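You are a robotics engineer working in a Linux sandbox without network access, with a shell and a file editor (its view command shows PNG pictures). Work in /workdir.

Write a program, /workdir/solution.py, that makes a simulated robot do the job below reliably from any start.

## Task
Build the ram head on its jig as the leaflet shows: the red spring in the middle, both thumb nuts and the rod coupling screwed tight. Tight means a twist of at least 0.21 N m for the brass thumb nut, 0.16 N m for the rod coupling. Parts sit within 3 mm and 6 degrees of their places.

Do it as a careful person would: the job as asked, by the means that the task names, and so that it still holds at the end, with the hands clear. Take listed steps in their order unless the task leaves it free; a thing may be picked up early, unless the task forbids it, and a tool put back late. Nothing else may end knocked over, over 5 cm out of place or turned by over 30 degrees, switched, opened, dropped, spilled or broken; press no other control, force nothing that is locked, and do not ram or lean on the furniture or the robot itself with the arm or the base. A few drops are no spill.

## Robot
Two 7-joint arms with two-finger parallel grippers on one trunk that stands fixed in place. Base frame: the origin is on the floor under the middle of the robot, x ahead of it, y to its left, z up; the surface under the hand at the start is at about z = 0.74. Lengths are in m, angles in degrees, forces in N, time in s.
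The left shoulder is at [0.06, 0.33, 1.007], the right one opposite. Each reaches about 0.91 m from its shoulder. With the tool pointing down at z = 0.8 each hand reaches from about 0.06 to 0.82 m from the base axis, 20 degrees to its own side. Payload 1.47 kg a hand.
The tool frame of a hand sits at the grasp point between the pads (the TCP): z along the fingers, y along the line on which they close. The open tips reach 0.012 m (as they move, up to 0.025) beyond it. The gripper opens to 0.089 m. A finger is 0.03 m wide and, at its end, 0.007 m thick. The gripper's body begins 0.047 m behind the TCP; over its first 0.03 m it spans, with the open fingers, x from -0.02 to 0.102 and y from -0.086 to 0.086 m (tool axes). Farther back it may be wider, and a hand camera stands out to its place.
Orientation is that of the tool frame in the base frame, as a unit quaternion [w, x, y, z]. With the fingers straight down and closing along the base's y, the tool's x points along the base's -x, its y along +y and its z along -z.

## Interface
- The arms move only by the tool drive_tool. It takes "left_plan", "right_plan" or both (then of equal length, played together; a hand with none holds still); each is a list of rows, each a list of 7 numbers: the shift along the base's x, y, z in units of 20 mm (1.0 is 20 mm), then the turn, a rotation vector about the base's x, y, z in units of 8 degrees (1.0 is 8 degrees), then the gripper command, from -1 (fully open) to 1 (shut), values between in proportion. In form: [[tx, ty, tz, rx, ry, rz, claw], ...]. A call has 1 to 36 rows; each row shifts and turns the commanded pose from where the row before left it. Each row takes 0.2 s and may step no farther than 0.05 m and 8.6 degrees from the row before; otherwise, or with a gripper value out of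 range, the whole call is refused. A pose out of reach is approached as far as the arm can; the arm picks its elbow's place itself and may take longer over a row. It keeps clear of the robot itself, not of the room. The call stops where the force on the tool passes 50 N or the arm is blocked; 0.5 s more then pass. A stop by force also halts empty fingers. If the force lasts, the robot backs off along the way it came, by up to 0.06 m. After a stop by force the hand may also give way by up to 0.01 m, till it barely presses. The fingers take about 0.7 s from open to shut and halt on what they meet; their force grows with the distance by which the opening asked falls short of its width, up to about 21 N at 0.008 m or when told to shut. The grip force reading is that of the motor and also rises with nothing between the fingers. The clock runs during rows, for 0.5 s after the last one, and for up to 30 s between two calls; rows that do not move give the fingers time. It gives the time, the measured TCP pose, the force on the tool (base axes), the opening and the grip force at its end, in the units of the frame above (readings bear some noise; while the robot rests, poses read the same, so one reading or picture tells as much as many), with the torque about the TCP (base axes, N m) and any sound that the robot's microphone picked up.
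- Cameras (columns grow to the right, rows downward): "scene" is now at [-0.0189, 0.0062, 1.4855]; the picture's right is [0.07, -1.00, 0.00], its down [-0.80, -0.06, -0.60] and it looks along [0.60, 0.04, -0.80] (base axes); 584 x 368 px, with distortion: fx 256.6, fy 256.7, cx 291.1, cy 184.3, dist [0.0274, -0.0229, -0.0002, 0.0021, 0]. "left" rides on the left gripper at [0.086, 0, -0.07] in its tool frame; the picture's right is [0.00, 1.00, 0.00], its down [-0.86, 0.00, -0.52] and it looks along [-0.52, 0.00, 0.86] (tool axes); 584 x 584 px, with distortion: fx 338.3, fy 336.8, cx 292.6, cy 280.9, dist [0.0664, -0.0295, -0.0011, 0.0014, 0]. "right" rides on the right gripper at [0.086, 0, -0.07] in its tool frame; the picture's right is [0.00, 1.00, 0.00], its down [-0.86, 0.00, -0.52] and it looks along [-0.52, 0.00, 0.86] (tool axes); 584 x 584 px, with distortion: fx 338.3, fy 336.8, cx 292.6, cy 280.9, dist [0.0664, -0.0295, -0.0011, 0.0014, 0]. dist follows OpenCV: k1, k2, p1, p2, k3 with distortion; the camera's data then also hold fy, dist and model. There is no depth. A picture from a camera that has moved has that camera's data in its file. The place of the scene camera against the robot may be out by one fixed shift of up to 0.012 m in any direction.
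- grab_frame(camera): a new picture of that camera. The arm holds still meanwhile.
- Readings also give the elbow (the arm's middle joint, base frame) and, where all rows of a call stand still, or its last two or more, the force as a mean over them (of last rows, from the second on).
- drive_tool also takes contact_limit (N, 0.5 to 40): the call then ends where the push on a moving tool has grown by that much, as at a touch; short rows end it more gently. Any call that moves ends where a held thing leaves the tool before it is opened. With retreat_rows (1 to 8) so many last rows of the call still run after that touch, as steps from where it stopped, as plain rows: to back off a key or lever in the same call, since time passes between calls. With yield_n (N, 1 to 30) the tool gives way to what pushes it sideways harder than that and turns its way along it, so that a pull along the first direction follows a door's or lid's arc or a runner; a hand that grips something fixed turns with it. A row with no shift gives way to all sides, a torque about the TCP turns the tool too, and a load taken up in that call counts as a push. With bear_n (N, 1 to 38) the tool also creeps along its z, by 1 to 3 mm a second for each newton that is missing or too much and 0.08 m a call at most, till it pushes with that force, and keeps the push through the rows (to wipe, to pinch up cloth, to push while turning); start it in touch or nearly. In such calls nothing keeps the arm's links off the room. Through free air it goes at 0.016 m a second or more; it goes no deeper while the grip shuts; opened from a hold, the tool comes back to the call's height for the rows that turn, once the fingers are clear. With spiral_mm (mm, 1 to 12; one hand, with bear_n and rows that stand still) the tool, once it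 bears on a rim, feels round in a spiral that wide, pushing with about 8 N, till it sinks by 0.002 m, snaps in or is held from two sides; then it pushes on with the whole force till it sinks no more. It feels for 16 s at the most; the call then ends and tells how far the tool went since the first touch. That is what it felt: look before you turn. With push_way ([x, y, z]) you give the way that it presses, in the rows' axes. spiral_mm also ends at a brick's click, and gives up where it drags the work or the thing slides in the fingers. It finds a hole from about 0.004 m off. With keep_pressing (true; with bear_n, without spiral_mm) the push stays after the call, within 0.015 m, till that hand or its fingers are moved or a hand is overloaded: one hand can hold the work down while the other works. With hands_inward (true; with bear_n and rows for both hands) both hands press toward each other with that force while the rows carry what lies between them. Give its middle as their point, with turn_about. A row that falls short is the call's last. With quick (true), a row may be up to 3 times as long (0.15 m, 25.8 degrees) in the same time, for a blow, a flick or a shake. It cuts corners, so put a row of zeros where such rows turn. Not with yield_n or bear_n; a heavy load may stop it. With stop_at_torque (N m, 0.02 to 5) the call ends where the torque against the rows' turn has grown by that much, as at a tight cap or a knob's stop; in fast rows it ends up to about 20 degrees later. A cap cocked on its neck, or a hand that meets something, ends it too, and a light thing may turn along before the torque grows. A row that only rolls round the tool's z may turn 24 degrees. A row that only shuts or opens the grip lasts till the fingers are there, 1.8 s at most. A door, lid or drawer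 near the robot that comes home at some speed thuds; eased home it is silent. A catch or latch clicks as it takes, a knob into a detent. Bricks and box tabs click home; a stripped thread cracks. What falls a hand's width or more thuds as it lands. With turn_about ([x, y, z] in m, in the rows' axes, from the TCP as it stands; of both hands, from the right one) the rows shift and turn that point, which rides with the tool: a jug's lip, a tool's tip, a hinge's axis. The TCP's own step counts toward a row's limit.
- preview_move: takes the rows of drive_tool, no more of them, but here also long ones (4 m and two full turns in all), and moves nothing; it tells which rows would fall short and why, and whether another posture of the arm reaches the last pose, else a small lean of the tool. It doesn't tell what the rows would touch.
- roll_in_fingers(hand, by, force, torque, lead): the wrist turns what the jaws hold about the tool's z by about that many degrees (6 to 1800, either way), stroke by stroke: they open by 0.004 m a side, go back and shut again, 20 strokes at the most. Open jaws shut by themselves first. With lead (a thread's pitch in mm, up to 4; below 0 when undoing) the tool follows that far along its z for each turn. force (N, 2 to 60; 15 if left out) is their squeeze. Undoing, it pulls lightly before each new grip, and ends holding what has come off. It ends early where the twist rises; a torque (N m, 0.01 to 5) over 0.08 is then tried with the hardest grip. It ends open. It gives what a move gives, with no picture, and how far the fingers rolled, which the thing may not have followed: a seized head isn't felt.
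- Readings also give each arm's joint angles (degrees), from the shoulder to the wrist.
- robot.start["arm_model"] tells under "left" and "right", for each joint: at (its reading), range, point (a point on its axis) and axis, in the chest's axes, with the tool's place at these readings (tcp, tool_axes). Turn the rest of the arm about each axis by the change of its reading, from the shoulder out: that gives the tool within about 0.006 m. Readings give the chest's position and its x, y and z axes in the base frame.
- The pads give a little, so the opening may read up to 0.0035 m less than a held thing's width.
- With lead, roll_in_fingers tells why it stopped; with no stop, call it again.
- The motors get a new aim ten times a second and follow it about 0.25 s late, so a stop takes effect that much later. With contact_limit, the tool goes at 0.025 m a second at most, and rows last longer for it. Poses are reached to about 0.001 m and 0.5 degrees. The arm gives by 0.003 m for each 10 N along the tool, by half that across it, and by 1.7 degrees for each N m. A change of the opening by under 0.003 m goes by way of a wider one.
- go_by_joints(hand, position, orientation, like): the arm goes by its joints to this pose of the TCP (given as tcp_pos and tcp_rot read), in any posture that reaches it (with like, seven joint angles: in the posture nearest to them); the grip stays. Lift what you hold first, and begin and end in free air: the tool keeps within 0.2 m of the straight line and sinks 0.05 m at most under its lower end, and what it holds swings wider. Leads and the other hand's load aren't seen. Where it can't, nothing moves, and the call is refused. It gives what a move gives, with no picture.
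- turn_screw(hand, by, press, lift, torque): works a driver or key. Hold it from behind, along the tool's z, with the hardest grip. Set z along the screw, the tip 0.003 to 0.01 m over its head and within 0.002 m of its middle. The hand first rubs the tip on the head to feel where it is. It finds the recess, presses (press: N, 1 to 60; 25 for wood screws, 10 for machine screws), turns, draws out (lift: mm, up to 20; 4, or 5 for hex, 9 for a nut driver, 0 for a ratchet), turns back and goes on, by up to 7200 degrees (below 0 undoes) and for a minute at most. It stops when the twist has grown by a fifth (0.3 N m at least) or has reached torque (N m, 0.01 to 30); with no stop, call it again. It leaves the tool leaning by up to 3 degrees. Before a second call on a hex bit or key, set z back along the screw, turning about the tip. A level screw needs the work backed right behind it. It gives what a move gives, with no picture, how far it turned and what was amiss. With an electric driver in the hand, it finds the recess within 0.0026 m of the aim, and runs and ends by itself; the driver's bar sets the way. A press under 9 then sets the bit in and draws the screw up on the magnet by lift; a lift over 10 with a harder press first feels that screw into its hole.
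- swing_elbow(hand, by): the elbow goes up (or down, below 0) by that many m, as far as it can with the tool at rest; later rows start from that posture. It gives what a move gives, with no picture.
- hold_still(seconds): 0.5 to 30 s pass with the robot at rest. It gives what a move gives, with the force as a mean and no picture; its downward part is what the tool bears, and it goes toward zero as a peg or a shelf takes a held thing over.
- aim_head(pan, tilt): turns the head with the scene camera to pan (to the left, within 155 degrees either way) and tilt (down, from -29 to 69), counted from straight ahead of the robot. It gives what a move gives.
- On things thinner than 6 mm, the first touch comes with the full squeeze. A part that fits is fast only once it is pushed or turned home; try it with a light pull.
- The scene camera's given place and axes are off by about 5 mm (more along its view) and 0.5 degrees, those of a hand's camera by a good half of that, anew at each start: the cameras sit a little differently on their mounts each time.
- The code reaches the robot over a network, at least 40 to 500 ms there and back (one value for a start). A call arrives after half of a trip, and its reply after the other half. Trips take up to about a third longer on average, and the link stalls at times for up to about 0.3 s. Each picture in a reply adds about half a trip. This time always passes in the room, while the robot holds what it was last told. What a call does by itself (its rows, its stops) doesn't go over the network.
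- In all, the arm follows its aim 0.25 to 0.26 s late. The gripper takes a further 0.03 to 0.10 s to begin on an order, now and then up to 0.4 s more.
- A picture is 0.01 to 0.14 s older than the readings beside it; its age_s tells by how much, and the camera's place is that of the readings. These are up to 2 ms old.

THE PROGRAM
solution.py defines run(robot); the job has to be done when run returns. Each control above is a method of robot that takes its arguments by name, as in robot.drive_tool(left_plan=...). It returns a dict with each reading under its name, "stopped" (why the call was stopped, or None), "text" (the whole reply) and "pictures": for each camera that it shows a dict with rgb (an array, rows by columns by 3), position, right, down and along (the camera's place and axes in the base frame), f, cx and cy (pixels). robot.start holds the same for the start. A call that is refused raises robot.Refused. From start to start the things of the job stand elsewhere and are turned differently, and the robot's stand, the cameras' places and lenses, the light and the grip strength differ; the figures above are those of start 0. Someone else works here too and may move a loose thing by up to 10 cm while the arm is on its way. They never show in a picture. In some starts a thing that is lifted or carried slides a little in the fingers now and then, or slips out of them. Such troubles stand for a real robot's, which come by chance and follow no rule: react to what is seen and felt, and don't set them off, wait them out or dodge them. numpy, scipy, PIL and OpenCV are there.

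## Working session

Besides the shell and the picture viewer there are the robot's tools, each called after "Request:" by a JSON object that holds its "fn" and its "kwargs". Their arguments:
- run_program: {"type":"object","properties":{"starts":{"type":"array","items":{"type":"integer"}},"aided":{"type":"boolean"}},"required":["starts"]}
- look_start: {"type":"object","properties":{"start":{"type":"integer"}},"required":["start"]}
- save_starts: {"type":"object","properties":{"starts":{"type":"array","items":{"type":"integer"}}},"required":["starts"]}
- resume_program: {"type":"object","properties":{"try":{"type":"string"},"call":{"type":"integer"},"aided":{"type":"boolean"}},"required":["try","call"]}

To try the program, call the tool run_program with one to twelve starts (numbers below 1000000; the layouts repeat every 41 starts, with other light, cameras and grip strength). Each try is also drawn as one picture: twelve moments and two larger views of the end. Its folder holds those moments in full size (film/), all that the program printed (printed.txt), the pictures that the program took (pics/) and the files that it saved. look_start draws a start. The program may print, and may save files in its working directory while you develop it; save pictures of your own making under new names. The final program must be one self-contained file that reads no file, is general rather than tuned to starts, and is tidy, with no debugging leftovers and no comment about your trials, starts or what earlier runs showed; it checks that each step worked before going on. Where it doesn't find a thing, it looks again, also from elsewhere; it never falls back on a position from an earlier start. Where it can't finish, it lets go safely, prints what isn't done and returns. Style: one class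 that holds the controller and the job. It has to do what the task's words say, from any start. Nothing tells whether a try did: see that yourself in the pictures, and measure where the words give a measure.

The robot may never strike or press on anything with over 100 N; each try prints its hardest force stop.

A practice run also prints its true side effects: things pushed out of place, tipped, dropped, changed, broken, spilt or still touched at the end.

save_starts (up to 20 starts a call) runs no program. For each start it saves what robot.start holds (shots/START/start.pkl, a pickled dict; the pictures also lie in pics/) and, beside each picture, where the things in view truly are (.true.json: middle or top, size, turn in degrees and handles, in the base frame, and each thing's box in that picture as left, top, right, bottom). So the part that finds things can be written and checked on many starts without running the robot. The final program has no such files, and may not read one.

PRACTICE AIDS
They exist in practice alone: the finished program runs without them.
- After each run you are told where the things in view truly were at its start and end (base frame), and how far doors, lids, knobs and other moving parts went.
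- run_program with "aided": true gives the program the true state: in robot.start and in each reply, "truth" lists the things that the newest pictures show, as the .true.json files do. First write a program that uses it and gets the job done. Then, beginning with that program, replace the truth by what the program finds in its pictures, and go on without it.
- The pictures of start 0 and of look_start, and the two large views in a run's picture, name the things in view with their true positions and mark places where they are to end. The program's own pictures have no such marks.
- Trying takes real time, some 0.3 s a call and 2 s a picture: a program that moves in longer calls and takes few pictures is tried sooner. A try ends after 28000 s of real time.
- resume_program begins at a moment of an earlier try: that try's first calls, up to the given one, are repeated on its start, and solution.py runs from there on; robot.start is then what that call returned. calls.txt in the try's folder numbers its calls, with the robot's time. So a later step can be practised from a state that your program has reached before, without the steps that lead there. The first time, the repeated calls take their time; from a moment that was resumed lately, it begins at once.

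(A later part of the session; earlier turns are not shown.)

```bash
cd /workdir; ls; ls runs; ls dev; wc -l dev/p*.py
```

```text
dev
pics
runs
shots
solution.py
start0
002_start1
003_start0
004_start0
005_start0
006_start14
006_start15
006_start18
006_start2
006_start7
006_start8
007_start0
008_start0
009_start0
010_start0
010_start14
010_start2
ba.py
ba0.npy
ba1.npy
ba2.py
base.py
build.sh
clean.py
dbg.py
ex1.py
ex2.py
ex3.py
ex4.py
ex5.py
ex6.py
jigs.py
lay.py
meas.py
mech.py
ov.py
p0_head.py
p1_motion.py
p2_vision.py
p3_plan.py
p4_job.py
t0.py
t1.py
t2.py
tp.py
tv.py
util.py
vis0.py
  282 dev/p0_head.py
  145 dev/p1_motion.py
  445 dev/p2_vision.py
  174 dev/p3_plan.py
  329 dev/p4_job.py
 1375 total
```

```bash
cd /workdir; cat dev/p0_head.py dev/p1_motion.py
```

```text
"""Build the press ram head on its jig, step by step as the leaflet shows.

The hand cameras survey the bench and are calibrated on the jig. Each part is then looked at
closely, taken with a grip that clears its neighbours, felt into its seat and checked there.
"""

import itertools
from functools import lru_cache, partial
from types import SimpleNamespace as Record

import cv2
import numpy as np
from numpy.linalg import inv, norm
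from scipy import ndimage
from scipy.optimize import least_squares
from scipy.spatial.transform import Rotation

MM = 0.001
AHEAD, LEFT, UP = np.eye(3)

# The robot.
SIDE = {"right": -1, "left": 1}
SHOULDER = {hand: np.array([0.06, 0.33 * side, 1.007]) for hand, side in SIDE.items()}
UPPER_ARM, FOREARM, FOREARM_BEND = 0.2977, 0.351, np.radians(12.8)
WRIST_BACK, WRIST_OFFSET, REACH = 0.247, 0.076, 0.9
FULL_GAP = 89 * MM
DOWN = np.diag([-1.0, 1.0, -1.0])
TILTS = (0, 1, 2, 3, 4, 5, 7, 9, 12, 16, 20, 25, 30, 35, 45, 50, 55, -5, -10, -15, -20, -25, -35, -45)

# Handling: the height from which a part is looked at, how much wider than a part the fingers
# open on the bench and on the jig, where the hands pass parts, and what such a stop costs.
HOVER = 65 * MM
PICK_PLAY, SEAT_PLAY = 14 * MM, 5 * MM
HANDOVER, STOP_COST = (0.46, 0.0), 2.5
TRIES_A_SEAT = 10

# Where a hole is felt for, in mm along and across the fingers' pads and in degrees of turn.
PROBES = [(0, 0, 0), (0, 0, 0), (1.3, 0, 0), (-1.3, 0, 0), (0, 1.2, 0), (0, -1.2, 0),
          (0, 0, 1.3), (0, 0, -1.3), (2.6, 0, 0), (-2.6, 0, 0)]

# Views of the bench (the camera's x and distance from the middle, and the tool's tilt), and
# of the jig (the wrist's turn, the tool's tilt, and how far short of the jig the camera aims).
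BENCH_VIEWS = [(0.55, 0.47, 12), (0.55, 0.28, 12), (0.55, 0.09, 12),
               (0.71, 0.09, 35), (0.71, 0.28, 35), (0.71, 0.47, 35)]
JIG_VIEWS = [(80, 0, 0.07), (0, 30, 0.02), (-80, 0, 0.07), (-130, 0, 0.06)]

# The bench, and the part of it that is mapped (x and y limits).
BENCH_Z = 0.74
AREA = (0.15, 1.15, -0.8, 0.8)
RACK_TOP, CROCKERY_TOP = 32 * MM, 0.13
LEAFLET_HALF, LEAFLET_SLOPE, LEAFLET_TOP = 0.31, 2.9, 0.28

# The jig; heights count from the bench.
GUIDE_TOP, GUIDE_RADIUS = 52 * MM, 76 * MM
HOLE_RING, HOLE_RADIUS = 41.5 * MM, 8.5 * MM
STUD_TOP = 109.5 * MM
FOOT_HALF, FOOT_TOP = 88 * MM, 11 * MM
HOLES = [(0.0, 0.0)] + [(HOLE_RING * np.cos(a), HOLE_RING * np.sin(a))
                        for a in np.radians(np.arange(0, 360, 60))]
STUDS = [(0.0, -62 * MM), (0.0, 62 * MM)]
THREAD_PITCH_MM = 1.25


def shape(body, holes=(), face=0, grip=0, colour="grey", count=0):
    """A turned part, in mm: stacked cylinders (radius, bottom, top) and holes (x, y, radius).

    The holes open in the top of cylinder `face`; the fingers hold cylinder `grip`.
    """
    body = np.array(body, float) * MM
    return Record(body=body, holes=np.array(holes, float).reshape(-1, 3) * MM, face=body[face],
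                  grip=body[grip], width=2 * body[grip, 0], middle=body[grip, 1:].mean() * UP,
                  height=body[:, 2].max(), radius=body[:, 0].max(), colour=colour, count=count)


SHAPES = {
    "punch": shape([(8, 0, 39), (11, 39, 49), (4.3, 49, 59.5)], face=1, grip=1, count=7),
    "red spring": shape([(9.8, 0, 25)], [(0, 0, 5)], colour="red", count=1),
    "yellow spring": shape([(9.8, 0, 25)], [(0, 0, 5)], colour="yellow", count=6),
    "sleeve": shape([(8.8, 0, 36)], [(0, 0, 4.7)], count=2),
    "back plate": shape([(75.7, 0, 7), (13.8, 7, 29), (4, 29, 40.5)],
                        [(0, 62, 5), (0, -62, 5)], grip=1, count=1),
    "thumb nut": shape([(8.4, 0, 5), (13.4, 5, 16)], [(0, 0, 4.8)], face=1, grip=1,
                       colour="yellow", count=2),
    "coupling": shape([(15, 0, 18), (6.5, 18, 28), (10.9, 28, 34)], face=2, count=1),
    "guide": shape([(75.6, 42, 51.2)], [(x / MM, y / MM, 8.5) for x, y in HOLES]),
    "hole": shape([(8.5, 51.1, 51.2)]),
    "stud": shape([(4, 52, 109)]),
}
PARTS = [kind for kind, form in SHAPES.items() if form.count]

# The leaflet's steps. Heights of the part's foot, in mm: where it ends, where it meets the
# hole or stud, and how low it must be before the fingers may open; then the twist asked for.
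STEPS = [
    ("punch", HOLES, 13, 52, 18, None),
    ("red spring", HOLES[:1], 62, 73, 66, None),
    ("yellow spring", HOLES[1:], 62, 73, 66, None),
    ("sleeve", STUDS, 52, 109.5, 57, None),
    ("back plate", HOLES[:1], 88, 109.5, 91, None),
    ("thumb nut", STUDS, 95, 109.5, 104.5, 0.21),
    ("coupling", HOLES[:1], 117, 129, 126, 0.16),
]


def unit(v):
    return v / norm(v, axis=-1, keepdims=True)


def frame(position=(0.0, 0.0, 0.0), rotation=np.eye(3)):
    pose = np.eye(4)
    pose[:3, :3], pose[:3, 3] = rotation, position
    return pose


def carry(pose, points):
    """Points given in a pose's axes, expressed in its parent's."""
    return np.asarray(points) @ pose[:3, :3].T + pose[:3, 3]


def turn(vector):
    return Rotation.from_rotvec(vector).as_matrix()


def spin(degrees):
    return frame(rotation=turn(np.radians(degrees) * UP))


def spins(slant):
    """The turns of a part about its axis that keep the fingers' closing line level."""
    return HALF_TURNS if 45 < slant < 135 else ALL_TURNS


ALL_TURNS = np.array([spin(angle) for angle in range(0, 360, 10)])
HALF_TURNS = ALL_TURNS[::18]


def raised(pose, height):
    return frame(height * UP) @ pose


def nudge(pose, twist, pivot):
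    """Shift a pose by twist[:3] and turn it by twist[3:] about a pivot."""
    rotation = turn(twist[3:])
    return frame(pivot + twist[:3] + rotation @ (pose[:3, 3] - pivot), rotation @ pose[:3, :3])


def slide(direction):
    return np.r_[direction, 0.0, 0.0, 0.0]


def swivel(axis):
    return np.r_[0.0, 0.0, 0.0, axis]


def attitude(yaw, tilt, roll=0.0):
    """Tool axes: fingers down, leant about their closing line (camera up), then yawed."""
    return Rotation.from_euler("ZYX", [yaw, tilt, roll], degrees=True).as_matrix() @ DOWN


def lean(pose):
    """Degrees by which a pose's z axis is off the vertical."""
    return np.degrees(np.arccos(np.clip(pose[2, 2], -1.0, 1.0)))


def apart(a, b):
    """Level distance between two points."""
    return float(np.hypot(a[0] - b[0], a[1] - b[1]))


def disc(radius):
    return cv2.getStructuringElement(cv2.MORPH_ELLIPSE, (2 * radius + 1,) * 2)


def bearing(hand, point):
    """The direction of a point from a shoulder, in degrees."""
    return np.degrees(np.arctan2(point[1] - SHOULDER[hand][1], point[0] - SHOULDER[hand][0]))


def wrist_turn(hand, tools):
    """For tool poses: the degrees by which the camera is turned from facing outward."""
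    heading = np.degrees(np.arctan2(-tools[:, 0, 1], tools[:, 1, 1]))
    return (heading - bearing(hand, tools[:, :3, 3].T)) % 360 - 180


def arm_reach(hand, tools):
    """For tool poses: the arm's reach to spare, and whether its posture is a sound one."""
    axis = tools[:, :3, 2]
    wrist = flange = tools[:, :3, 3] - WRIST_BACK * axis - SHOULDER[hand]
    for _ in range(3):
        span, outward = norm(wrist, axis=1), unit(wrist * [1, 1, 0])
        sag = np.arccos(np.clip((span ** 2 + FOREARM ** 2 - UPPER_ARM ** 2) / (2 * span * FOREARM), -1, 1))
        pitch = (np.arcsin(wrist[:, 2] / span) - sag - FOREARM_BEND)[:, None]
        forearm = np.cos(pitch) * outward + np.sin(pitch) * UP
        straight = (forearm * axis).sum(1)
        offset = unit(forearm - straight[:, None] * axis)
        wrist = flange - WRIST_OFFSET * offset
    sound = ((straight < 0.96) & (span > 0.22) & (axis[:, 2] < -0.55) & (tools[:, 2, 0] > -0.73)
             & ((offset * outward).sum(1) > 0) & ((offset * tools[:, :3, 0]).sum(1) > -0.7)
             & (abs(wrist_turn(hand, tools)) < 135) & (SIDE[hand] * flange[:, 1] > -0.5))
    return UPPER_ARM + FOREARM - norm(wrist, axis=1), sound


def tip_depth(gap):
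    """How far the fingertips reach beyond the TCP; their links swing on an arc."""
    return np.sqrt(0.055 ** 2 - (gap / 2 - 0.009) ** 2) - 0.030


def finger_boxes(gap):
    """Both fingers as boxes (low corner, high corner) in the tool's axes."""
    sections = np.array([(15, 7.5, 0, 21), (16, 11, 19, 38), (18, 21, 36, 52), (18, 35, 50, 72)]) * MM
    return [np.sort([(-half, side * gap / 2, tip_depth(gap) - end),
                     (half, side * (gap / 2 + thick), tip_depth(gap) - start)], axis=0)
            for half, thick, start, end in sections for side in (1, -1)]


@lru_cache(maxsize=None)
def gripper_points(gap_mm):
    """Points all over the fingers, the gripper's body, its camera and the wrist."""
    boxes = [(box, 5 * MM) for box in finger_boxes(gap_mm * MM)]
    boxes += [(np.array(box) * MM, step * MM) for box, step in (
        ([(-24, -64, -80), (24, 64, -45)], 7), ([(-36, -58, -150), (36, 58, -80)], 9),
        ([(-60, -25, -160), (-36, 25, -102)], 9), ([(-45, -45, -210), (45, 45, -150)], 15),
        ([(70, -18, -92), (105, 18, -58)], 7), ([(36, -18, -125), (116, 18, -72)], 8),
        ([(-105, -105, -290), (105, 105, -210)], 25))]
    points = []
    for (low, high), step in boxes:
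        axes = [np.linspace(a, b, int(np.ceil((b - a) / step)) + 1) for a, b in zip(low, high)]
        block = np.stack(np.meshgrid(*axes), -1).reshape(-1, 3)
        points.append(block[(np.isclose(block, low) | np.isclose(block, high)).any(1)])
    return np.concatenate(points)


@lru_cache(maxsize=None)
def part_points(kind):
    """Points on the rims of a part, in its own axes."""
    angle = np.linspace(0, 2 * np.pi, 32, endpoint=False)
    return np.concatenate([np.c_[r * np.cos(angle), r * np.sin(angle), np.full(32, z)]
                           for r, bottom, top in SHAPES[kind].body for z in (bottom, top)])


def resting(kind, x, y, floor, slant=0.0, heading=0.0):
    """A part's pose with its grip band over a point and its lowest rim on a floor."""
    rotation = Rotation.from_euler("ZY", [heading, slant], degrees=True).as_matrix()
    middle = rotation @ SHAPES[kind].middle
    lowest = (part_points(kind) @ rotation[2]).min()
    return frame([x - middle[0], y - middle[1], floor - lowest], rotation)


def lying_slant(kind):
    """A lying punch rests on its head and its foot; the other parts lie level."""
    return 85.6 if kind == "punch" else 90.0




@lru_cache(maxsize=None)
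def grips(kind, slant):
    """The ways to take a part that rests at a slant, as (cost, hold), cheapest first.

    A good grip is upright, near the pads' middle, long on the part and clear of the floor.
    """
    form = SHAPES[kind]
    tip = tip_depth(form.width)
    band = np.arange(*form.grip[1:], 0.5 * MM)[:, None] * UP
    toes = np.array([(15 * MM, 0, tip), (-15 * MM, 0, tip)])
    ledge = max((top for radius, _, top in form.body if 2 * radius > form.width), default=0.0)
    found = []
    for tilt, lay, across, depth in itertools.product(
            TILTS, {slant, -slant}, (0, 5, -5, 9, -9), (8.5, 6.5, 5, 3.5, 2, 0, -2, -5)):
        rotation, up = attitude(0, tilt - lay).T, attitude(0, tilt)[2]
        hold = frame([across * MM, 0, tip - depth * MM] - rotation @ form.middle, rotation)
        x, _, z = carry(hold, band).T
        length = 0.5 * ((abs(x) < 14 * MM) & (z < tip)).sum()
        toe = ((toes @ up).min() - (carry(hold, part_points(kind)) @ up).min() - ledge) / MM
        if length >= 4 and toe >= 2:
            found.append((0.07 * abs(tilt) + 0.06 * abs(across) + 0.2 * max(min(len(band) / 2 - 2, 13) - length, 0)
                          + 0.5 * max(3.9 - toe, 0) + 0.01 * abs(depth - 3.5), hold))
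    return sorted(found, key=lambda grip: grip[0])


def fit_to_screw(kind, hold):
    """Whether a held part lies so nearly on the tool's axis that the wrist can screw it."""
    return lean(hold) > 174.5 and abs(carry(hold, SHAPES[kind].middle)[0]) < 2.5 * MM


class RamHeadBuilder:
    """The robot's controller and its job. A step that goes wrong raises RuntimeError.

    Parts and seats are records with a kind and a pose; a pose's origin is the part's foot.
    A hold is a part's pose in the tool's axes.
    """

    def __init__(self, robot):
        self.robot, self.readings = robot, robot.start
        self.camera_in_tool = {
            hand: inv(self.tool(hand)) @ self.camera_pose(robot.start["pictures"][hand]) for hand in SIDE}
        self.mount_error = {hand: np.eye(4) for hand in SIDE}
        self.opening = dict.fromkeys(SIDE, FULL_GAP)
        self.mat = {}
        self.jig, self.bench = None, BENCH_Z
        self.relief = np.full(self.grid(MM, 0.0).shape[:2], BENCH_Z, np.float32)
        self.on_mat = np.ones(self.relief.shape, bool)
        self.loose, self.seats, self.failed = [], [], []
        self.load = None
        self.hand = None
        self.scans = 0

    @property
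    def fitted(self):
        return [seat for seat in self.seats if seat.filled]

    # ------------------------------------------------------------------ moving

    def tool(self, hand):
        w, x, y, z = self.readings[f"{hand}_tcp_rot"]
        return frame(self.readings[f"{hand}_tcp_pos"], Rotation.from_quat([x, y, z, w]).as_matrix())

    def gap(self, hand):
        return self.readings[f"{hand}_finger_gap"]

    def stance(self, hand, pose=None):
        """A tool pose, by default the present one, as x, y, z, yaw, tilt and roll.

        The yaw is counted so that going straight between stances keeps the wrist in its range.
        """
        wrist = self.readings[f"{hand}_joint angles"][6] if pose is None else 0.0
        pose = self.tool(hand) if pose is None else pose
        angles = Rotation.from_matrix(pose[:3, :3] @ DOWN).as_euler("ZYX", degrees=True)
        near = bearing(hand, pose[:3, 3]) + SIDE[hand] * (wrist + 180)
        angles[0] += 360 * round((near - angles[0]) / 360)
        return np.r_[pose[:3, 3], angles]

    @staticmethod
    def waypoints(stances, stride):
        """Tool poses along straight lines through stances, each within a row of the last."""
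        way = [stances[0]]
        for goal in stances[1:]:
            change = goal - way[-1]
            count = int(np.ceil(max(norm(change[:3]) / stride, norm(change[3:]) / 7.8, 1)))
            way += list(np.linspace(way[-1], goal, count + 1)[1:])
        return np.array([frame(stance[:3], attitude(*stance[3:])) for stance in way])

    def command(self, control, **arguments):
        """Use a control of the robot; returns why it stopped early, if it did."""
        self.readings = getattr(self.robot, control)(**arguments)
        if self.load and self.gap(self.load.hand) < 0.7 * SHAPES[self.load.kind].width:
            self.load = None
            raise RuntimeError("the part slipped out of the fingers")
        return self.readings["stopped"]

    def play(self, hand, steps, **options):
        """Drive a hand by steps, each a shift in m and a rotation vector in degrees."""
        claw = float(np.clip(1 - 2 * self.opening[hand] / FULL_GAP, -1, 1))
        rows = [[*np.round(step / np.repeat([0.02, 8.0], 3), 4).tolist(), claw] for step in steps]
        for first in range(0, len(rows), 36):
            stopped = self.command("drive_tool", **{f"{hand}_plan": rows[first:first + 36]}, **options)
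            if stopped:
                return stopped
        return None

    def drive(self, hand, stances, stride, **options):
        poses = self.waypoints([self.stance(hand), *stances], stride)
        turns = Rotation.from_matrix(poses[1:, :3, :3] @ np.swapaxes(poses[:-1, :3, :3], 1, 2))
        return self.play(hand, np.c_[np.diff(poses[:, :3, 3], axis=0), turns.as_rotvec(degrees=True)],
                         **options)

    def move(self, hand, *stances, stride=40 * MM):
        """Move through free air, and make sure that the hand has arrived."""
        for _ in range(2):
            stopped = self.drive(hand, stances, stride)
            if stopped:
                raise RuntimeError(f"the {hand} arm was stopped: {stopped}")
            miss, stances = self.stance(hand) - stances[-1], stances[-1:]
            if norm(miss[:3]) < 8 * MM and norm(miss[3:]) < 3:
                return
        raise RuntimeError(f"the {hand} arm fell short of its goal")

    def feel(self, hand, goal, limit):
        """Go slowly to a pose nearby; true if a push of `limit` N ended the move."""
        here, there = self.stance(hand), self.stance(hand, goal)
        there[3] += 360 * round((here[3] - there[3]) / 360)
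        return self.drive(hand, [there], 20 * MM, contact_limit=limit) is not None

    def rise(self, hand, height):
        """Go straight up to a height, unless the hand is there already."""
        stance = self.stance(hand)
        if stance[2] < height - 3 * MM:
            stance[2] = height
            self.move(hand, stance, stride=20 * MM)

    def set_fingers(self, hand, opening):
        self.opening[hand] = opening
        self.play(hand, np.zeros((1, 6)))

    def travel(self, hand, goal, opening=None):
        """Take a hand to a pose: straight up, across over all that is on the way, and down."""
        start, goal = self.stance(hand), self.stance(hand, goal)
        body = gripper_points(round(max(self.gap(hand), opening or 0.0) / MM))
        if self.load and self.load.hand == hand:
            body = np.r_[body, carry(self.load.hold, part_points(self.load.kind))]
        ground = np.maximum(cv2.dilate(self.terrain(), disc(12)), self.bench + SHAPES["punch"].height + 4 * MM)
        middle = (start + goal) / 2
        inward = np.r_[unit(SHOULDER[hand][:2] - middle[:2]), np.zeros(4)]
        ways = []
        for pull in (0.0, 0.05, 0.12, 0.2):
            way = np.array([start, middle + pull * inward, goal])
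            poses = self.waypoints(way, 20 * MM)
            cruise = (poses[:, 2, 3] - self.headroom(poses, body, [ground])[0]).max() + 8 * MM
            way[:, 2] = np.maximum(way[:, 2], cruise)
            overreach = max(0.0, -arm_reach(hand, self.waypoints(way, 20 * MM))[0].min())
            ways.append((cruise + 0.3 * pull + 20 * overreach, way))
        way = min(ways, key=lambda option: option[0])[1]
        self.rise(hand, way[0, 2])
        self.opening[hand] = self.opening[hand] if opening is None else opening
        self.move(hand, *way[1:])
        if way[2, 2] > goal[2] + 3 * MM and self.drive(hand, [goal], 20 * MM, contact_limit=8):
            raise RuntimeError(f"the {hand} hand met something on its way down")

    def park(self, hand):
        side = SIDE[hand]
        self.travel(hand, frame([0.33, 0.45 * side, 1.05], attitude(90 * side, 0)))

    def engage(self, hand):
        """Make a hand the working one; the other gets out of its way."""
        if self.hand != hand:
            self.park(next(other for other in SIDE if other != hand))
            self.hand = hand
```

```bash
cd /workdir; cat dev/p2_vision.py
```

```text
    # ------------------------------------------------------------------ pictures

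    @staticmethod
    def camera_pose(picture):
        left, _, right = np.linalg.svd(np.array([picture[k] for k in ("right", "down", "along")]).T)
        return frame(picture["position"], left @ right)

    def look(self, hand):
        self.command("hold_still", seconds=0.5)
        return self.make_view(hand, self.robot.grab_frame(camera=hand)["pictures"][hand], self.gap(hand))

    def make_view(self, hand, picture, gap):
        """Prepare a hand camera's picture: its edges, its colours and where it is not blocked."""
        view = Record(hand=hand, given=self.camera_pose(picture), gap=gap, masks={},
                      focal=np.array([picture["f"], picture.get("fy", picture["f"])]),
                      centre=np.array([picture["cx"], picture["cy"]]),
                      dist=np.array(picture.get("dist", np.zeros(5)), float),
                      rgb=np.array(picture["rgb"], np.uint8))
        view.tool = view.given @ inv(self.camera_in_tool[hand])
        view.tensor, view.edges = self.edge_field(view.rgb)
        logs = np.log(cv2.GaussianBlur(view.rgb.astype(np.float32), (0, 0), 1.0) + 6.0)
        view.tones = logs - logs[..., 1:2] * np.float32([1, 0, 1])
        self.mount(view)
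        return view

    def mount(self, view):
        """Place a view by its camera's calibration and mask the gripper out of it."""
        view.pose = view.given @ self.mount_error[view.hand]
        view.free = np.ones(view.rgb.shape[:2], np.uint8)
        for box in finger_boxes(view.gap):
            corners = carry(view.tool, list(itertools.product(*box.T)))
            pixels = self.project(view, corners, clip=False)
            cv2.fillConvexPoly(view.free, cv2.convexHull(pixels.astype(np.int32)), 0)
        view.free[int(0.925 * len(view.free)):] = 0
        view.free = cv2.erode(view.free, np.ones((7, 7)), borderValue=0)

    @staticmethod
    def project(view, points, pose=None, clip=True):
        """Pixels of points in the base frame; points far outside the view go to (-1, -1)."""
        pose = (view.pose if pose is None else pose).astype(points.dtype)
        local = (points - pose[:3, 3]) @ pose[:3, :3]
        depth = np.maximum(local[..., 2], 5 * MM)
        x, y = local[..., 0] / depth, local[..., 1] / depth
        wide = x * x + y * y
        r2 = np.minimum(wide, 2.0)
        k1, k2, p1, p2, k3 = view.dist.tolist()
        radial = 1 + r2 * (k1 + r2 * (k2 + r2 * k3))
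        pixels = np.stack([x * radial + 2 * p1 * x * y + p2 * (r2 + 2 * x * x),
                           y * radial + p1 * (r2 + 2 * y * y) + 2 * p2 * x * y], -1)
        pixels *= view.focal
        pixels += view.centre
        if clip:
            pixels[wide >= 2.0] = -1.0
        return pixels

    @staticmethod
    def sample(image, pixels):
        """Image values at any array of pixel positions; zero outside."""
        flat = pixels.reshape(-1, 2)
        padded = np.zeros((len(flat) // 256 + 1, 256, 2), np.float32)
        padded.reshape(-1, 2)[:len(flat)] = flat
        values = cv2.remap(image, padded, None, cv2.INTER_LINEAR)
        values = values.reshape((-1,) + image.shape[2:])[:len(flat)]
        return values.reshape(pixels.shape[:-1] + image.shape[2:])

    @staticmethod
    def edge_field(rgb):
        """The colour gradient's tensor, and its direction (doubled angle) scaled to 1 on edges."""
        smooth = cv2.GaussianBlur(rgb.astype(np.float32), (0, 0), 0.8)
        gx, gy = (cv2.Scharr(smooth, cv2.CV_32F, *d, scale=1 / 32) for d in ((1, 0), (0, 1)))
        xx, yy, xy, brightness = (cv2.transform(image, np.full((1, 3), 1 / 3))
                                  for image in (gx * gx, gy * gy, gx * gy, smooth))
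        peak = cv2.dilate(xx + yy, np.ones((3, 3))) + (1.3 + 0.012 * brightness) ** 2
        return cv2.merge([xx, yy, xy]), cv2.merge([(xx - yy) / peak, 2 * xy / peak])

    def learn_mat(self, views):
        """Take the commonest hue that each camera sees on the bench as the mat's."""
        for hand in SIDE:
            tones = np.concatenate([v.tones[v.free > 0][::7] for v in views if v.hand == hand])
            counts, *bins = np.histogram2d(*tones[:, ::2].T, bins=100, range=[(-1.25, 1.25)] * 2)
            best = np.unravel_index(ndimage.gaussian_filter(counts, 1.5).argmax(), counts.shape)
            hue = [b[i] + 0.0125 for b, i in zip(bins, best)]
            self.mat[hand] = np.median(tones[norm(tones[:, ::2] - hue, axis=1) < 0.06], axis=0)

    def colour_mask(self, view, colour):
        """Where a view shows a colour, judged against the mat so that a colour cast drops out."""
        if not view.masks:
            red, light, blue = np.moveaxis(view.tones - self.mat[view.hand], -1, 0)
            view.masks = {
                "mat": (abs(red) < 0.11) & (abs(blue) < 0.1) & (light > -1.1),
                "yellow": (red > 0.2) & (blue < -0.12) & (red < 0.62 - 0.4 * blue),
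                "red": (red > 0.62 - 0.4 * blue) & (red > 0.65),
                "grey": (red > 0.09) & (red < 0.62) & (blue > -0.08) & (blue < 0.45)}
        return view.masks[colour].view(np.uint8)

    def colour_votes(self, views, points, colour):
        """For each point: how many views show a colour there, and how many see it at all."""
        shown, seen = np.zeros((2,) + points.shape[:-1], np.float32)
        for view in views:
            pixels = self.project(view, points)
            free = self.sample(view.free, pixels)
            shown += self.sample(self.colour_mask(view, colour), pixels) * free
            seen += free
        return shown, seen

    def nearest_views(self, views, point, count):
        """The views that show a point, those that show it largest first."""
        showing = [v for v in views if self.sample(v.free, self.project(v, point[None]))[0]]
        return sorted(showing, key=lambda v: norm(v.pose[:3, 3] - point))[:count]

    # ------------------------------------------------------------------ fitting shapes

    @staticmethod
    def hidden(form, points, eye):
        """Which points a shape hides from an eye, all in the shape's axes."""
        ray = eye - points
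        rise = np.where(abs(ray[:, 2]) < 1e-9, 1e-9, ray[:, 2])
        nearest = -(points[:, :2] * ray[:, :2]).sum(1) / ((ray[:, :2] ** 2).sum(1) + 1e-12)
        covered = np.zeros(len(points), bool)
        for radius, bottom, top in form.body:
            ends = (np.array([[min(bottom + 0.2 * MM, top - 0.2 * MM)], [top - 0.2 * MM]])
                    - points[:, 2]) / rise
            start, end = np.maximum(ends.min(0), 0.0), np.minimum(ends.max(0), 1.0)
            closest = points[:, :2] + np.clip(nearest, start, end)[:, None] * ray[:, :2]
            covered |= (start < end) & (np.hypot(*closest.T) < radius - 0.2 * MM)
        return covered

    def outline(self, kind, pose, view, floor=0.0):
        """The edges that a shape shows above a floor: points in its axes, image normals, weights."""
        form = SHAPES[kind]
        eye = carry(inv(pose), view.pose[:3, 3])
        circles = [(0.0, 0.0, r, z, 1.0 if (z == form.face[2] if eye[2] > 0 else z == bottom) else 0.4)
                   for r, bottom, top in form.body for z in (bottom, top)]
        circles += [(x, y, r, form.face[2] if eye[2] > 0 else 0.0, 1.0) for x, y, r in form.holes]
        pieces = []
        for x, y, r, z, weight in circles:
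            angle = np.linspace(0, 2 * np.pi, int(np.clip(r / MM * 3.5, 16, 60)), endpoint=False)
            cos, sin, one = np.cos(angle), np.sin(angle), np.ones_like(angle)
            pieces.append(np.array([x + r * cos, y + r * sin, z * one, -sin, cos, 0 * one, weight * one]).T)
        off_axis = np.hypot(*eye[:2])
        for (r, bottom, top), side in itertools.product(form.body, (1, -1)):
            angle = np.arctan2(eye[1], eye[0]) + side * np.arccos(min(r / off_axis, 1.0))
            flank = [r * np.cos(angle), r * np.sin(angle), 0, 0, 0, 1, 0.7 * off_axis / norm(eye)]
            pieces.append(flank + np.arange(bottom + MM, top - 0.5 * MM, 2 * MM)[:, None] * np.eye(7)[2])
        table = np.concatenate(pieces)
        table = table[~self.hidden(form, table[:, :3], eye) & (carry(pose, table[:, :3])[:, 2] > floor)]
        pixels = self.project(view, carry(pose, table[:, :3]))
        along = self.project(view, carry(pose, table[:, :3] + 0.1 * MM * table[:, 3:6])) - pixels
        seen = self.sample(view.free, pixels) > 0
        normals = unit(along[:, ::-1] * [1, -1] + 1e-12)
        return Record(points=table[seen, :3], normals=normals[seen], weights=table[seen, 6],
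                      share=table[seen, 6].sum() / (table[:, 6].sum() + 1e-9))

    def agreement(self, view, line, poses):
        """How well an outline lies on the picture's edges at each of some poses; 1 is best."""
        points = line.points @ np.swapaxes(poses[:, :3, :3], 1, 2) + poses[:, None, :3, 3]
        nx, ny = line.normals.T
        wanted = np.c_[nx * nx - ny * ny, 2 * nx * ny] * line.weights[:, None]
        found = self.sample(view.edges, self.project(view, points.astype(np.float32)))
        return found.reshape(len(poses), -1) @ wanted.ravel() / max(line.weights.sum(), 1e-9)

    def edge_points(self, view, line, pose, reach):
        """The picture's nearest edge along each normal of an outline, with a weight for it."""
        pixels = self.project(view, carry(pose, line.points))
        offsets = np.linspace(-reach, reach, int(8 * reach) + 1)
        tensor = self.sample(view.tensor, pixels[:, None] + line.normals[:, None] * offsets[:, None])
        nx, ny = line.normals.T[..., None]
        energy = tensor[..., 0] * nx * nx + tensor[..., 1] * ny * ny + 2 * tensor[..., 2] * nx * ny
        strength = ndimage.gaussian_filter1d(np.sqrt(np.maximum(energy, 0.0)), 2.0, axis=1)
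        peaks = (strength[:, 1:-1] >= strength[:, :-2]) & (strength[:, 1:-1] > strength[:, 2:])
        merit = peaks * strength[:, 1:-1] * np.exp(-0.5 * (offsets[1:-1] / (0.6 * reach)) ** 2)
        best = merit.argmax(1) + 1
        before, top, after = (strength[np.arange(len(best)), best + i] for i in (-1, 0, 1))
        fraction = np.clip(0.5 * (after - before) / np.maximum(2 * top - before - after, 1e-6), -1, 1)
        offset = offsets[best] + fraction * (offsets[1] - offsets[0])
        weight = np.sqrt(line.weights) * top / (top + 3.0) * (merit.max(1) > 0)
        return pixels + line.normals * offset[:, None], weight

    def fit(self, kind, pose, views, freedoms, floor=0.0):
        """Lay a shape on the edges in some views; returns its pose and the agreement.

        Each freedom is (twist, range, step): the range is searched in such steps, and it
        also tells how far the given pose is trusted. Turns are about the grip band.
        """
        pivot = carry(pose, SHAPES[kind].middle)
        basis = np.array([twist for twist, _, _ in freedoms])
        ranges = np.array([span for _, span, _ in freedoms])
        views = [v for v in views if self.outline(kind, pose, v, floor).share > 0.4]
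        if not views:
            return pose, 0.0

        def lines_at(amounts):
            return [self.outline(kind, nudge(pose, amounts @ basis, pivot), v, floor) for v in views]

        def scores(amounts, lines):
            twists = amounts @ basis
            poses = np.tile(np.eye(4), (len(twists), 1, 1))
            rotations = turn(twists[:, 3:])
            poses[:, :3, :3] = rotations @ pose[:3, :3]
            poses[:, :3, 3] = pivot + twists[:, :3] + rotations @ (pose[:3, 3] - pivot)
            return np.mean([self.agreement(v, line, poses) for v, line in zip(views, lines)], 0)

        grid = np.array(list(itertools.product(*[
            np.arange(-int(span / step), int(span / step) + 1) * step for _, span, step in freedoms])))
        merit = scores(grid, lines_at(0 * ranges)) - 0.02 * norm(grid / ranges, axis=1)
        amounts = grid[merit.argmax()]
        for reach in (3.0, 2.0, 1.5):
            lines = lines_at(amounts)
            now = nudge(pose, amounts @ basis, pivot)
            found = [self.edge_points(v, line, now, reach) for v, line in zip(views, lines)]

            def misfit(trial):
                moved = nudge(pose, (trial * ranges) @ basis, pivot)
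                return np.concatenate([0.5 * trial] + [
                    weight * ((self.project(v, carry(moved, line.points)) - pixels) * line.normals).sum(1)
                    for v, line, (pixels, weight) in zip(views, lines, found)])

            amounts = least_squares(misfit, amounts / ranges, loss="cauchy", f_scale=0.5,
                                    max_nfev=6).x * ranges
        return nudge(pose, amounts @ basis, pivot), float(scores(amounts[None], lines_at(amounts))[0])

    @staticmethod
    def level_freedoms(span, step=MM):
        return [(slide(AHEAD), span, step), (slide(LEFT), span, step)]

    def fit_resting(self, kind, pose, views, span):
        """Fit a part that rests on something; only several views can tell its height."""
        freedoms = self.level_freedoms(span)
        if kind == "back plate" or 45 < lean(pose) < 135:
            freedoms.append((swivel(UP), 0.12, 0.04))
        if len(views) > 1:
            freedoms.append((slide(UP), 4 * MM, 4 * MM))
        return self.fit(kind, pose, views, freedoms)

    def colour_share(self, kind, pose, views):
        """The share of a shape's face (its side, if it lies) that shows the shape's colour."""
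        form = SHAPES[kind]
        if 45 < lean(pose) < 135:
            points = np.linspace(2 * MM, form.face[2] - 2 * MM, 16)[:, None] * UP
        else:
            angle = np.linspace(0, 2 * np.pi, 16, endpoint=False)
            points = np.c_[0.77 * form.face[0] * np.c_[np.cos(angle), np.sin(angle)],
                           np.full(16, form.face[2 if lean(pose) < 45 else 1])]
        shown, seen = self.colour_votes(views, carry(pose, points), form.colour)
        return shown.sum() / max(seen.sum(), 1.0)

    # ------------------------------------------------------------------ the jig and the cameras

    @staticmethod
    def grid(step, z):
        x, y = np.meshgrid(np.arange(*AREA[:2], step), np.arange(*AREA[2:], step), indexing="ij")
        return np.dstack([x, y, np.full_like(x, z)]).astype(np.float32)

    def ring_map(self, views, z, radii, step):
        """How well the views show level rings with these radii round each point at height z."""
        points = self.grid(step, z)
        total, count = np.zeros((2,) + points.shape[:2], np.float32)
        half = int(max(radii) / step) + 2
        dx, dy = np.mgrid[-half:half + 1, -half:half + 1].astype(np.float32) * step
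        ring = sum(np.maximum(1 - abs(np.hypot(dx, dy) - r) / step, 0) for r in radii)
        ring, twice = ring / ring.sum(), 2 * np.arctan2(dx, dy)
        for view in views:
            near = [np.flatnonzero(abs(axis - centre) < 1.1 * (view.pose[2, 3] - z)) for axis, centre
                    in ((points[:, 0, 0], view.pose[0, 3]), (points[0, :, 1], view.pose[1, 3]))]
            window = np.s_[near[0][0]:near[0][-1] + 1, near[1][0]:near[1][-1] + 1]
            pixels = self.project(view, points[window])
            free = self.sample(view.free, pixels).astype(np.float32)
            edges = self.edge_field(self.sample(view.rgb, pixels))[1]
            along, across, seen = (
                cv2.filter2D(image * free, -1, kernel, borderType=cv2.BORDER_CONSTANT) for image, kernel
                in ((edges[..., 0], ring * np.cos(twice)), (edges[..., 1], ring * np.sin(twice)), (1, ring)))
            total[window] += (along + across) * (seen > 0.6)
            count[window] += seen * (seen > 0.6)
        return points, total / (count + 0.1)

    def find_jig(self, views):
        """The rough pose of the jig, from the view that shows its seven holes best."""
        best, pose, step = 0.35, None, 2 * MM
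        for view in views:
            points, rings = self.ring_map([view], BENCH_Z + GUIDE_TOP, [HOLE_RADIUS], step)
            rings = cv2.dilate(rings, disc(1))
            for yaw in np.arange(-30, 30, 4):
                shifts = np.rint(np.array(HOLES) @ spin(yaw)[:2, :2].T / step).astype(int)
                score = np.mean([np.roll(rings, -shift, (0, 1)) for shift in shifts], 0)
                if score.max() > best:
                    best = score.max()
                    pose = frame([*points.reshape(-1, 3)[score.argmax(), :2], BENCH_Z]) @ spin(yaw)
        return pose

    def sight(self, kind, pose, view):
        """The pixel at which a view shows the middle of a shape's face, if it shows it well."""
        if self.outline(kind, pose, view).share < 0.9:
            return None
        pose, score = self.fit(kind, pose, [view], self.level_freedoms(3 * MM))
        return self.project(view, carry(pose, [SHAPES[kind].face[2] * UP]))[0] if score > 0.4 else None

    def calibrate(self, views, parts=()):
        """Solve for the jig's pose and both cameras' mounting errors.

        The jig's holes have known places on it; standing parts tie the views together.
        """
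        sights = []
        for view in views:
            guide, score = self.fit("guide", self.jig, [view], self.level_freedoms(14 * MM)
                                    + [(swivel(UP), 0.06, 0.03)])
            marks = [("hole", guide @ frame([x, y, 0.0]) if score > 0.3 else None) for x, y in HOLES]
            marks += [(part.kind, part.pose) for part in parts]
            seen = {i: self.sight(kind, pose, view) for i, (kind, pose) in enumerate(marks)
                    if pose is not None and norm(pose[:3, 3] - view.pose[:3, 3]) < 0.45}
            seen = {i: pixel for i, pixel in seen.items() if pixel is not None}
            if seen:
                sights.append((view, list(seen), np.array(list(seen.values()))))
        if any(sum(view.hand == hand and min(marks) < len(HOLES) for view, marks, _ in sights) < 3
               for hand in SIDE):
            raise RuntimeError("the jig is seen too badly to calibrate the cameras")
        first = frame([*self.jig[:2, 3], BENCH_Z], self.jig[:3, :3])
        holes = np.c_[HOLES, np.full(len(HOLES), SHAPES["hole"].height)]
        faces = np.array([[*part.pose[:2, 3], BENCH_Z + SHAPES[part.kind].face[2]] for part in parts])
        spread = np.r_[0.05, 0.05, 0.3 * MM, 0.2, ([4 * MM] * 3 + [0.006] * 3) * 2,
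                       [0.05, 0.05, 0.3 * MM] * len(parts)]

        def unpack(trial):
            v = trial * spread
            errors = {hand: frame(e[:3], turn(e[3:])) for hand, e in zip(SIDE, v[4:16].reshape(2, 6))}
            jig = nudge(first, np.r_[v[:3], v[3] * UP], first[:3, 3])
            return jig, errors, np.r_[carry(jig, holes), faces.reshape(-1, 3) + v[16:].reshape(-1, 3)]

        def misfit(trial):
            _, errors, points = unpack(trial)
            return np.concatenate([0.4 * trial] + [
                (self.project(view, points[marks], view.given @ errors[view.hand]) - pixels).ravel()
                for view, marks, pixels in sights])

        solved = least_squares(misfit, np.zeros(len(spread)), loss="soft_l1", f_scale=0.6, max_nfev=40)
        self.jig, self.mount_error, _ = unpack(solved.x)
        for view in views:
            self.mount(view)

        def studs_seen(jig):
            poses = [jig @ frame([x, y, 0.0]) for x, y in STUDS]
            return sum(self.agreement(v, self.outline("stud", pose, v), pose[None])[0]
                       for pose in poses for v in views)

        self.jig = max((self.jig @ spin(angle) for angle in (0, 60, -60)), key=studs_seen)
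        self.bench = self.jig[2, 3]

    # ------------------------------------------------------------------ finding the parts

    def plate_turn(self, pose, views):
        """The back plate's pose, turned so that its two holes lie where the views show them."""
        def score(candidate):
            return sum(self.agreement(v, self.outline("back plate", candidate, v), candidate[None])[0]
                       for v in views)

        return max((pose @ spin(angle) for angle in np.arange(0, 180, 1.5)), key=score)

    def settle(self, kind, pose, views):
        """A candidate part fitted to some views; if it is close to the bench, it rests on it."""
        pose, score = self.fit_resting(kind, pose, views, 3 * MM)
        height = carry(pose, part_points(kind))[:, 2].min() - self.bench
        return Record(kind=kind, pose=raised(pose, -height) if height < 2.2 * MM else pose, score=score)

    def find_standing(self, kind, views):
        """Candidates for parts of a kind that stand on the bench, by the rings on their tops."""
        form = SHAPES[kind]
        radius, _, top = form.face
        radii = [radius] + [r for _, y, r in form.holes if y == 0]
        points, score = self.ring_map(views, self.bench + top + MM, radii, max(1.25 * MM, radius / 30))
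        peaks = np.argwhere((score > 0.2) & (score == cv2.dilate(score, disc(4))))
        found = []
        for i, j in sorted(peaks, key=lambda p: -score[tuple(p)])[:50]:
            pose = frame([*points[i, j, :2], self.bench])
            near = self.nearest_views(views, points[i, j], 4)
            if (apart(points[i, j], self.jig[:3, 3]) < GUIDE_RADIUS or not self.on_mat[self.cells(points[i, j])]
                    or self.colour_share(kind, pose, near) < 0.55):
                continue
            if kind == "back plate":
                pose = self.plate_turn(self.fit_resting(kind, pose, near, 4 * MM)[0], near[:3])
            found.append(self.settle(kind, pose, near))
            if kind == "thumb nut":
                flipped = self.settle(kind, resting(kind, *points[i, j, :2], self.bench, 180), near)
                found[-1] = flipped if flipped.score > found[-1].score + 0.05 else found[-1]
            if len(found) >= self.missing(kind) + 5:
                break
        return found

    def find_fallen(self, kind, views, on_top):
        """Candidates for parts in any attitude: where the mat is covered, or on top of things."""
        points = self.grid(2 * MM, self.bench + SHAPES[kind].width / 2)
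        floors = self.terrain()[::2, ::2]
        if on_top:
            suspect = floors > self.bench + MM
        else:
            shown, seen = self.colour_votes(views, points, "mat")
            suspect = (shown < 0.45 * seen) & (floors < self.bench + MM)
        suspect &= self.on_mat[::2, ::2]
        suspect = cv2.morphologyEx(suspect.view(np.uint8), cv2.MORPH_OPEN, disc(2)) > 0
        tiles = [np.s_[i:i + 20, j:j + 20] for i in range(0, len(points), 20) for j in range(0, len(points[0]), 20)]
        attitudes = [(lying_slant(kind), heading) for heading in np.arange(0, 360, 7.5)] + [(0, 0), (180, 0)]
        found = []
        for tile in sorted(tiles, key=lambda t: -suspect[t].sum())[:70]:
            if suspect[tile].sum() < 12:
                break
            floor = np.sort(floors[tile][suspect[tile]])[suspect[tile].sum() // 2]
            spots = points[tile][suspect[tile] & (floors[tile] == floor)][:, :2]
            near = self.nearest_views(views, np.r_[spots.mean(0), floor], 3)
            for slant, heading in attitudes if near else ():
                pose = resting(kind, *spots.mean(0), floor, slant, heading)
                poses = np.tile(pose, (len(spots), 1, 1))
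                poses[:, :2, 3] += spots - spots.mean(0)
                scores = np.mean([self.agreement(v, self.outline(kind, pose, v), poses) for v in near], 0)
                found.append((scores.max(), poses[scores.argmax()], near))
        found = [(pose, near) for _, pose, near in sorted(found, key=lambda f: -f[0])[:200]
                 if self.colour_share(kind, pose, near) > 0.5]
        return [self.settle(kind, pose, near) for pose, near in found[:10 + 5 * self.missing(kind)]]

    def missing(self, kind):
        return SHAPES[kind].count - sum(part.kind == kind for part in self.loose + self.fitted)

    def accept(self, candidates, least):
        """Add the best candidates to the loose parts, as many as are missing and as have room."""
        def core(part):
            form = SHAPES[part.kind]
            return carry(part.pose, np.linspace(0.15, 0.85, 5)[:, None] * form.height * UP)[:, :2]

        for part in sorted(candidates, key=lambda c: -c.score):
            crowded = any(norm(core(part)[:, None] - core(other), axis=2).min()
                          < 0.7 * (SHAPES[part.kind].radius + SHAPES[other.kind].radius)
                          and abs(part.pose[2, 3] - other.pose[2, 3]) < 0.04 for other in self.loose)
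            if part.score > least and self.missing(part.kind) > 0 and not crowded:
                self.loose.append(part)

    def find_parts(self, views):
        """List the loose parts afresh, and map the bench round them."""
        self.loose = []
        self.on_mat[:] = True
        if self.missing("back plate"):
            self.accept(self.find_standing("back plate", views), 0.3)
        self.map_bench(views)
        small = [kind for kind in PARTS if kind != "back plate"]
        found = [part for kind in small if self.missing(kind) for part in self.find_standing(kind, views)]
        self.accept(found, 0.33)
        found += [part for kind in small if self.missing(kind) for part in self.find_fallen(kind, views, False)]
        self.accept(found, 0.15)
        self.accept([part for kind in small if self.missing(kind) for part in self.find_fallen(kind, views, True)], 0.3)
```

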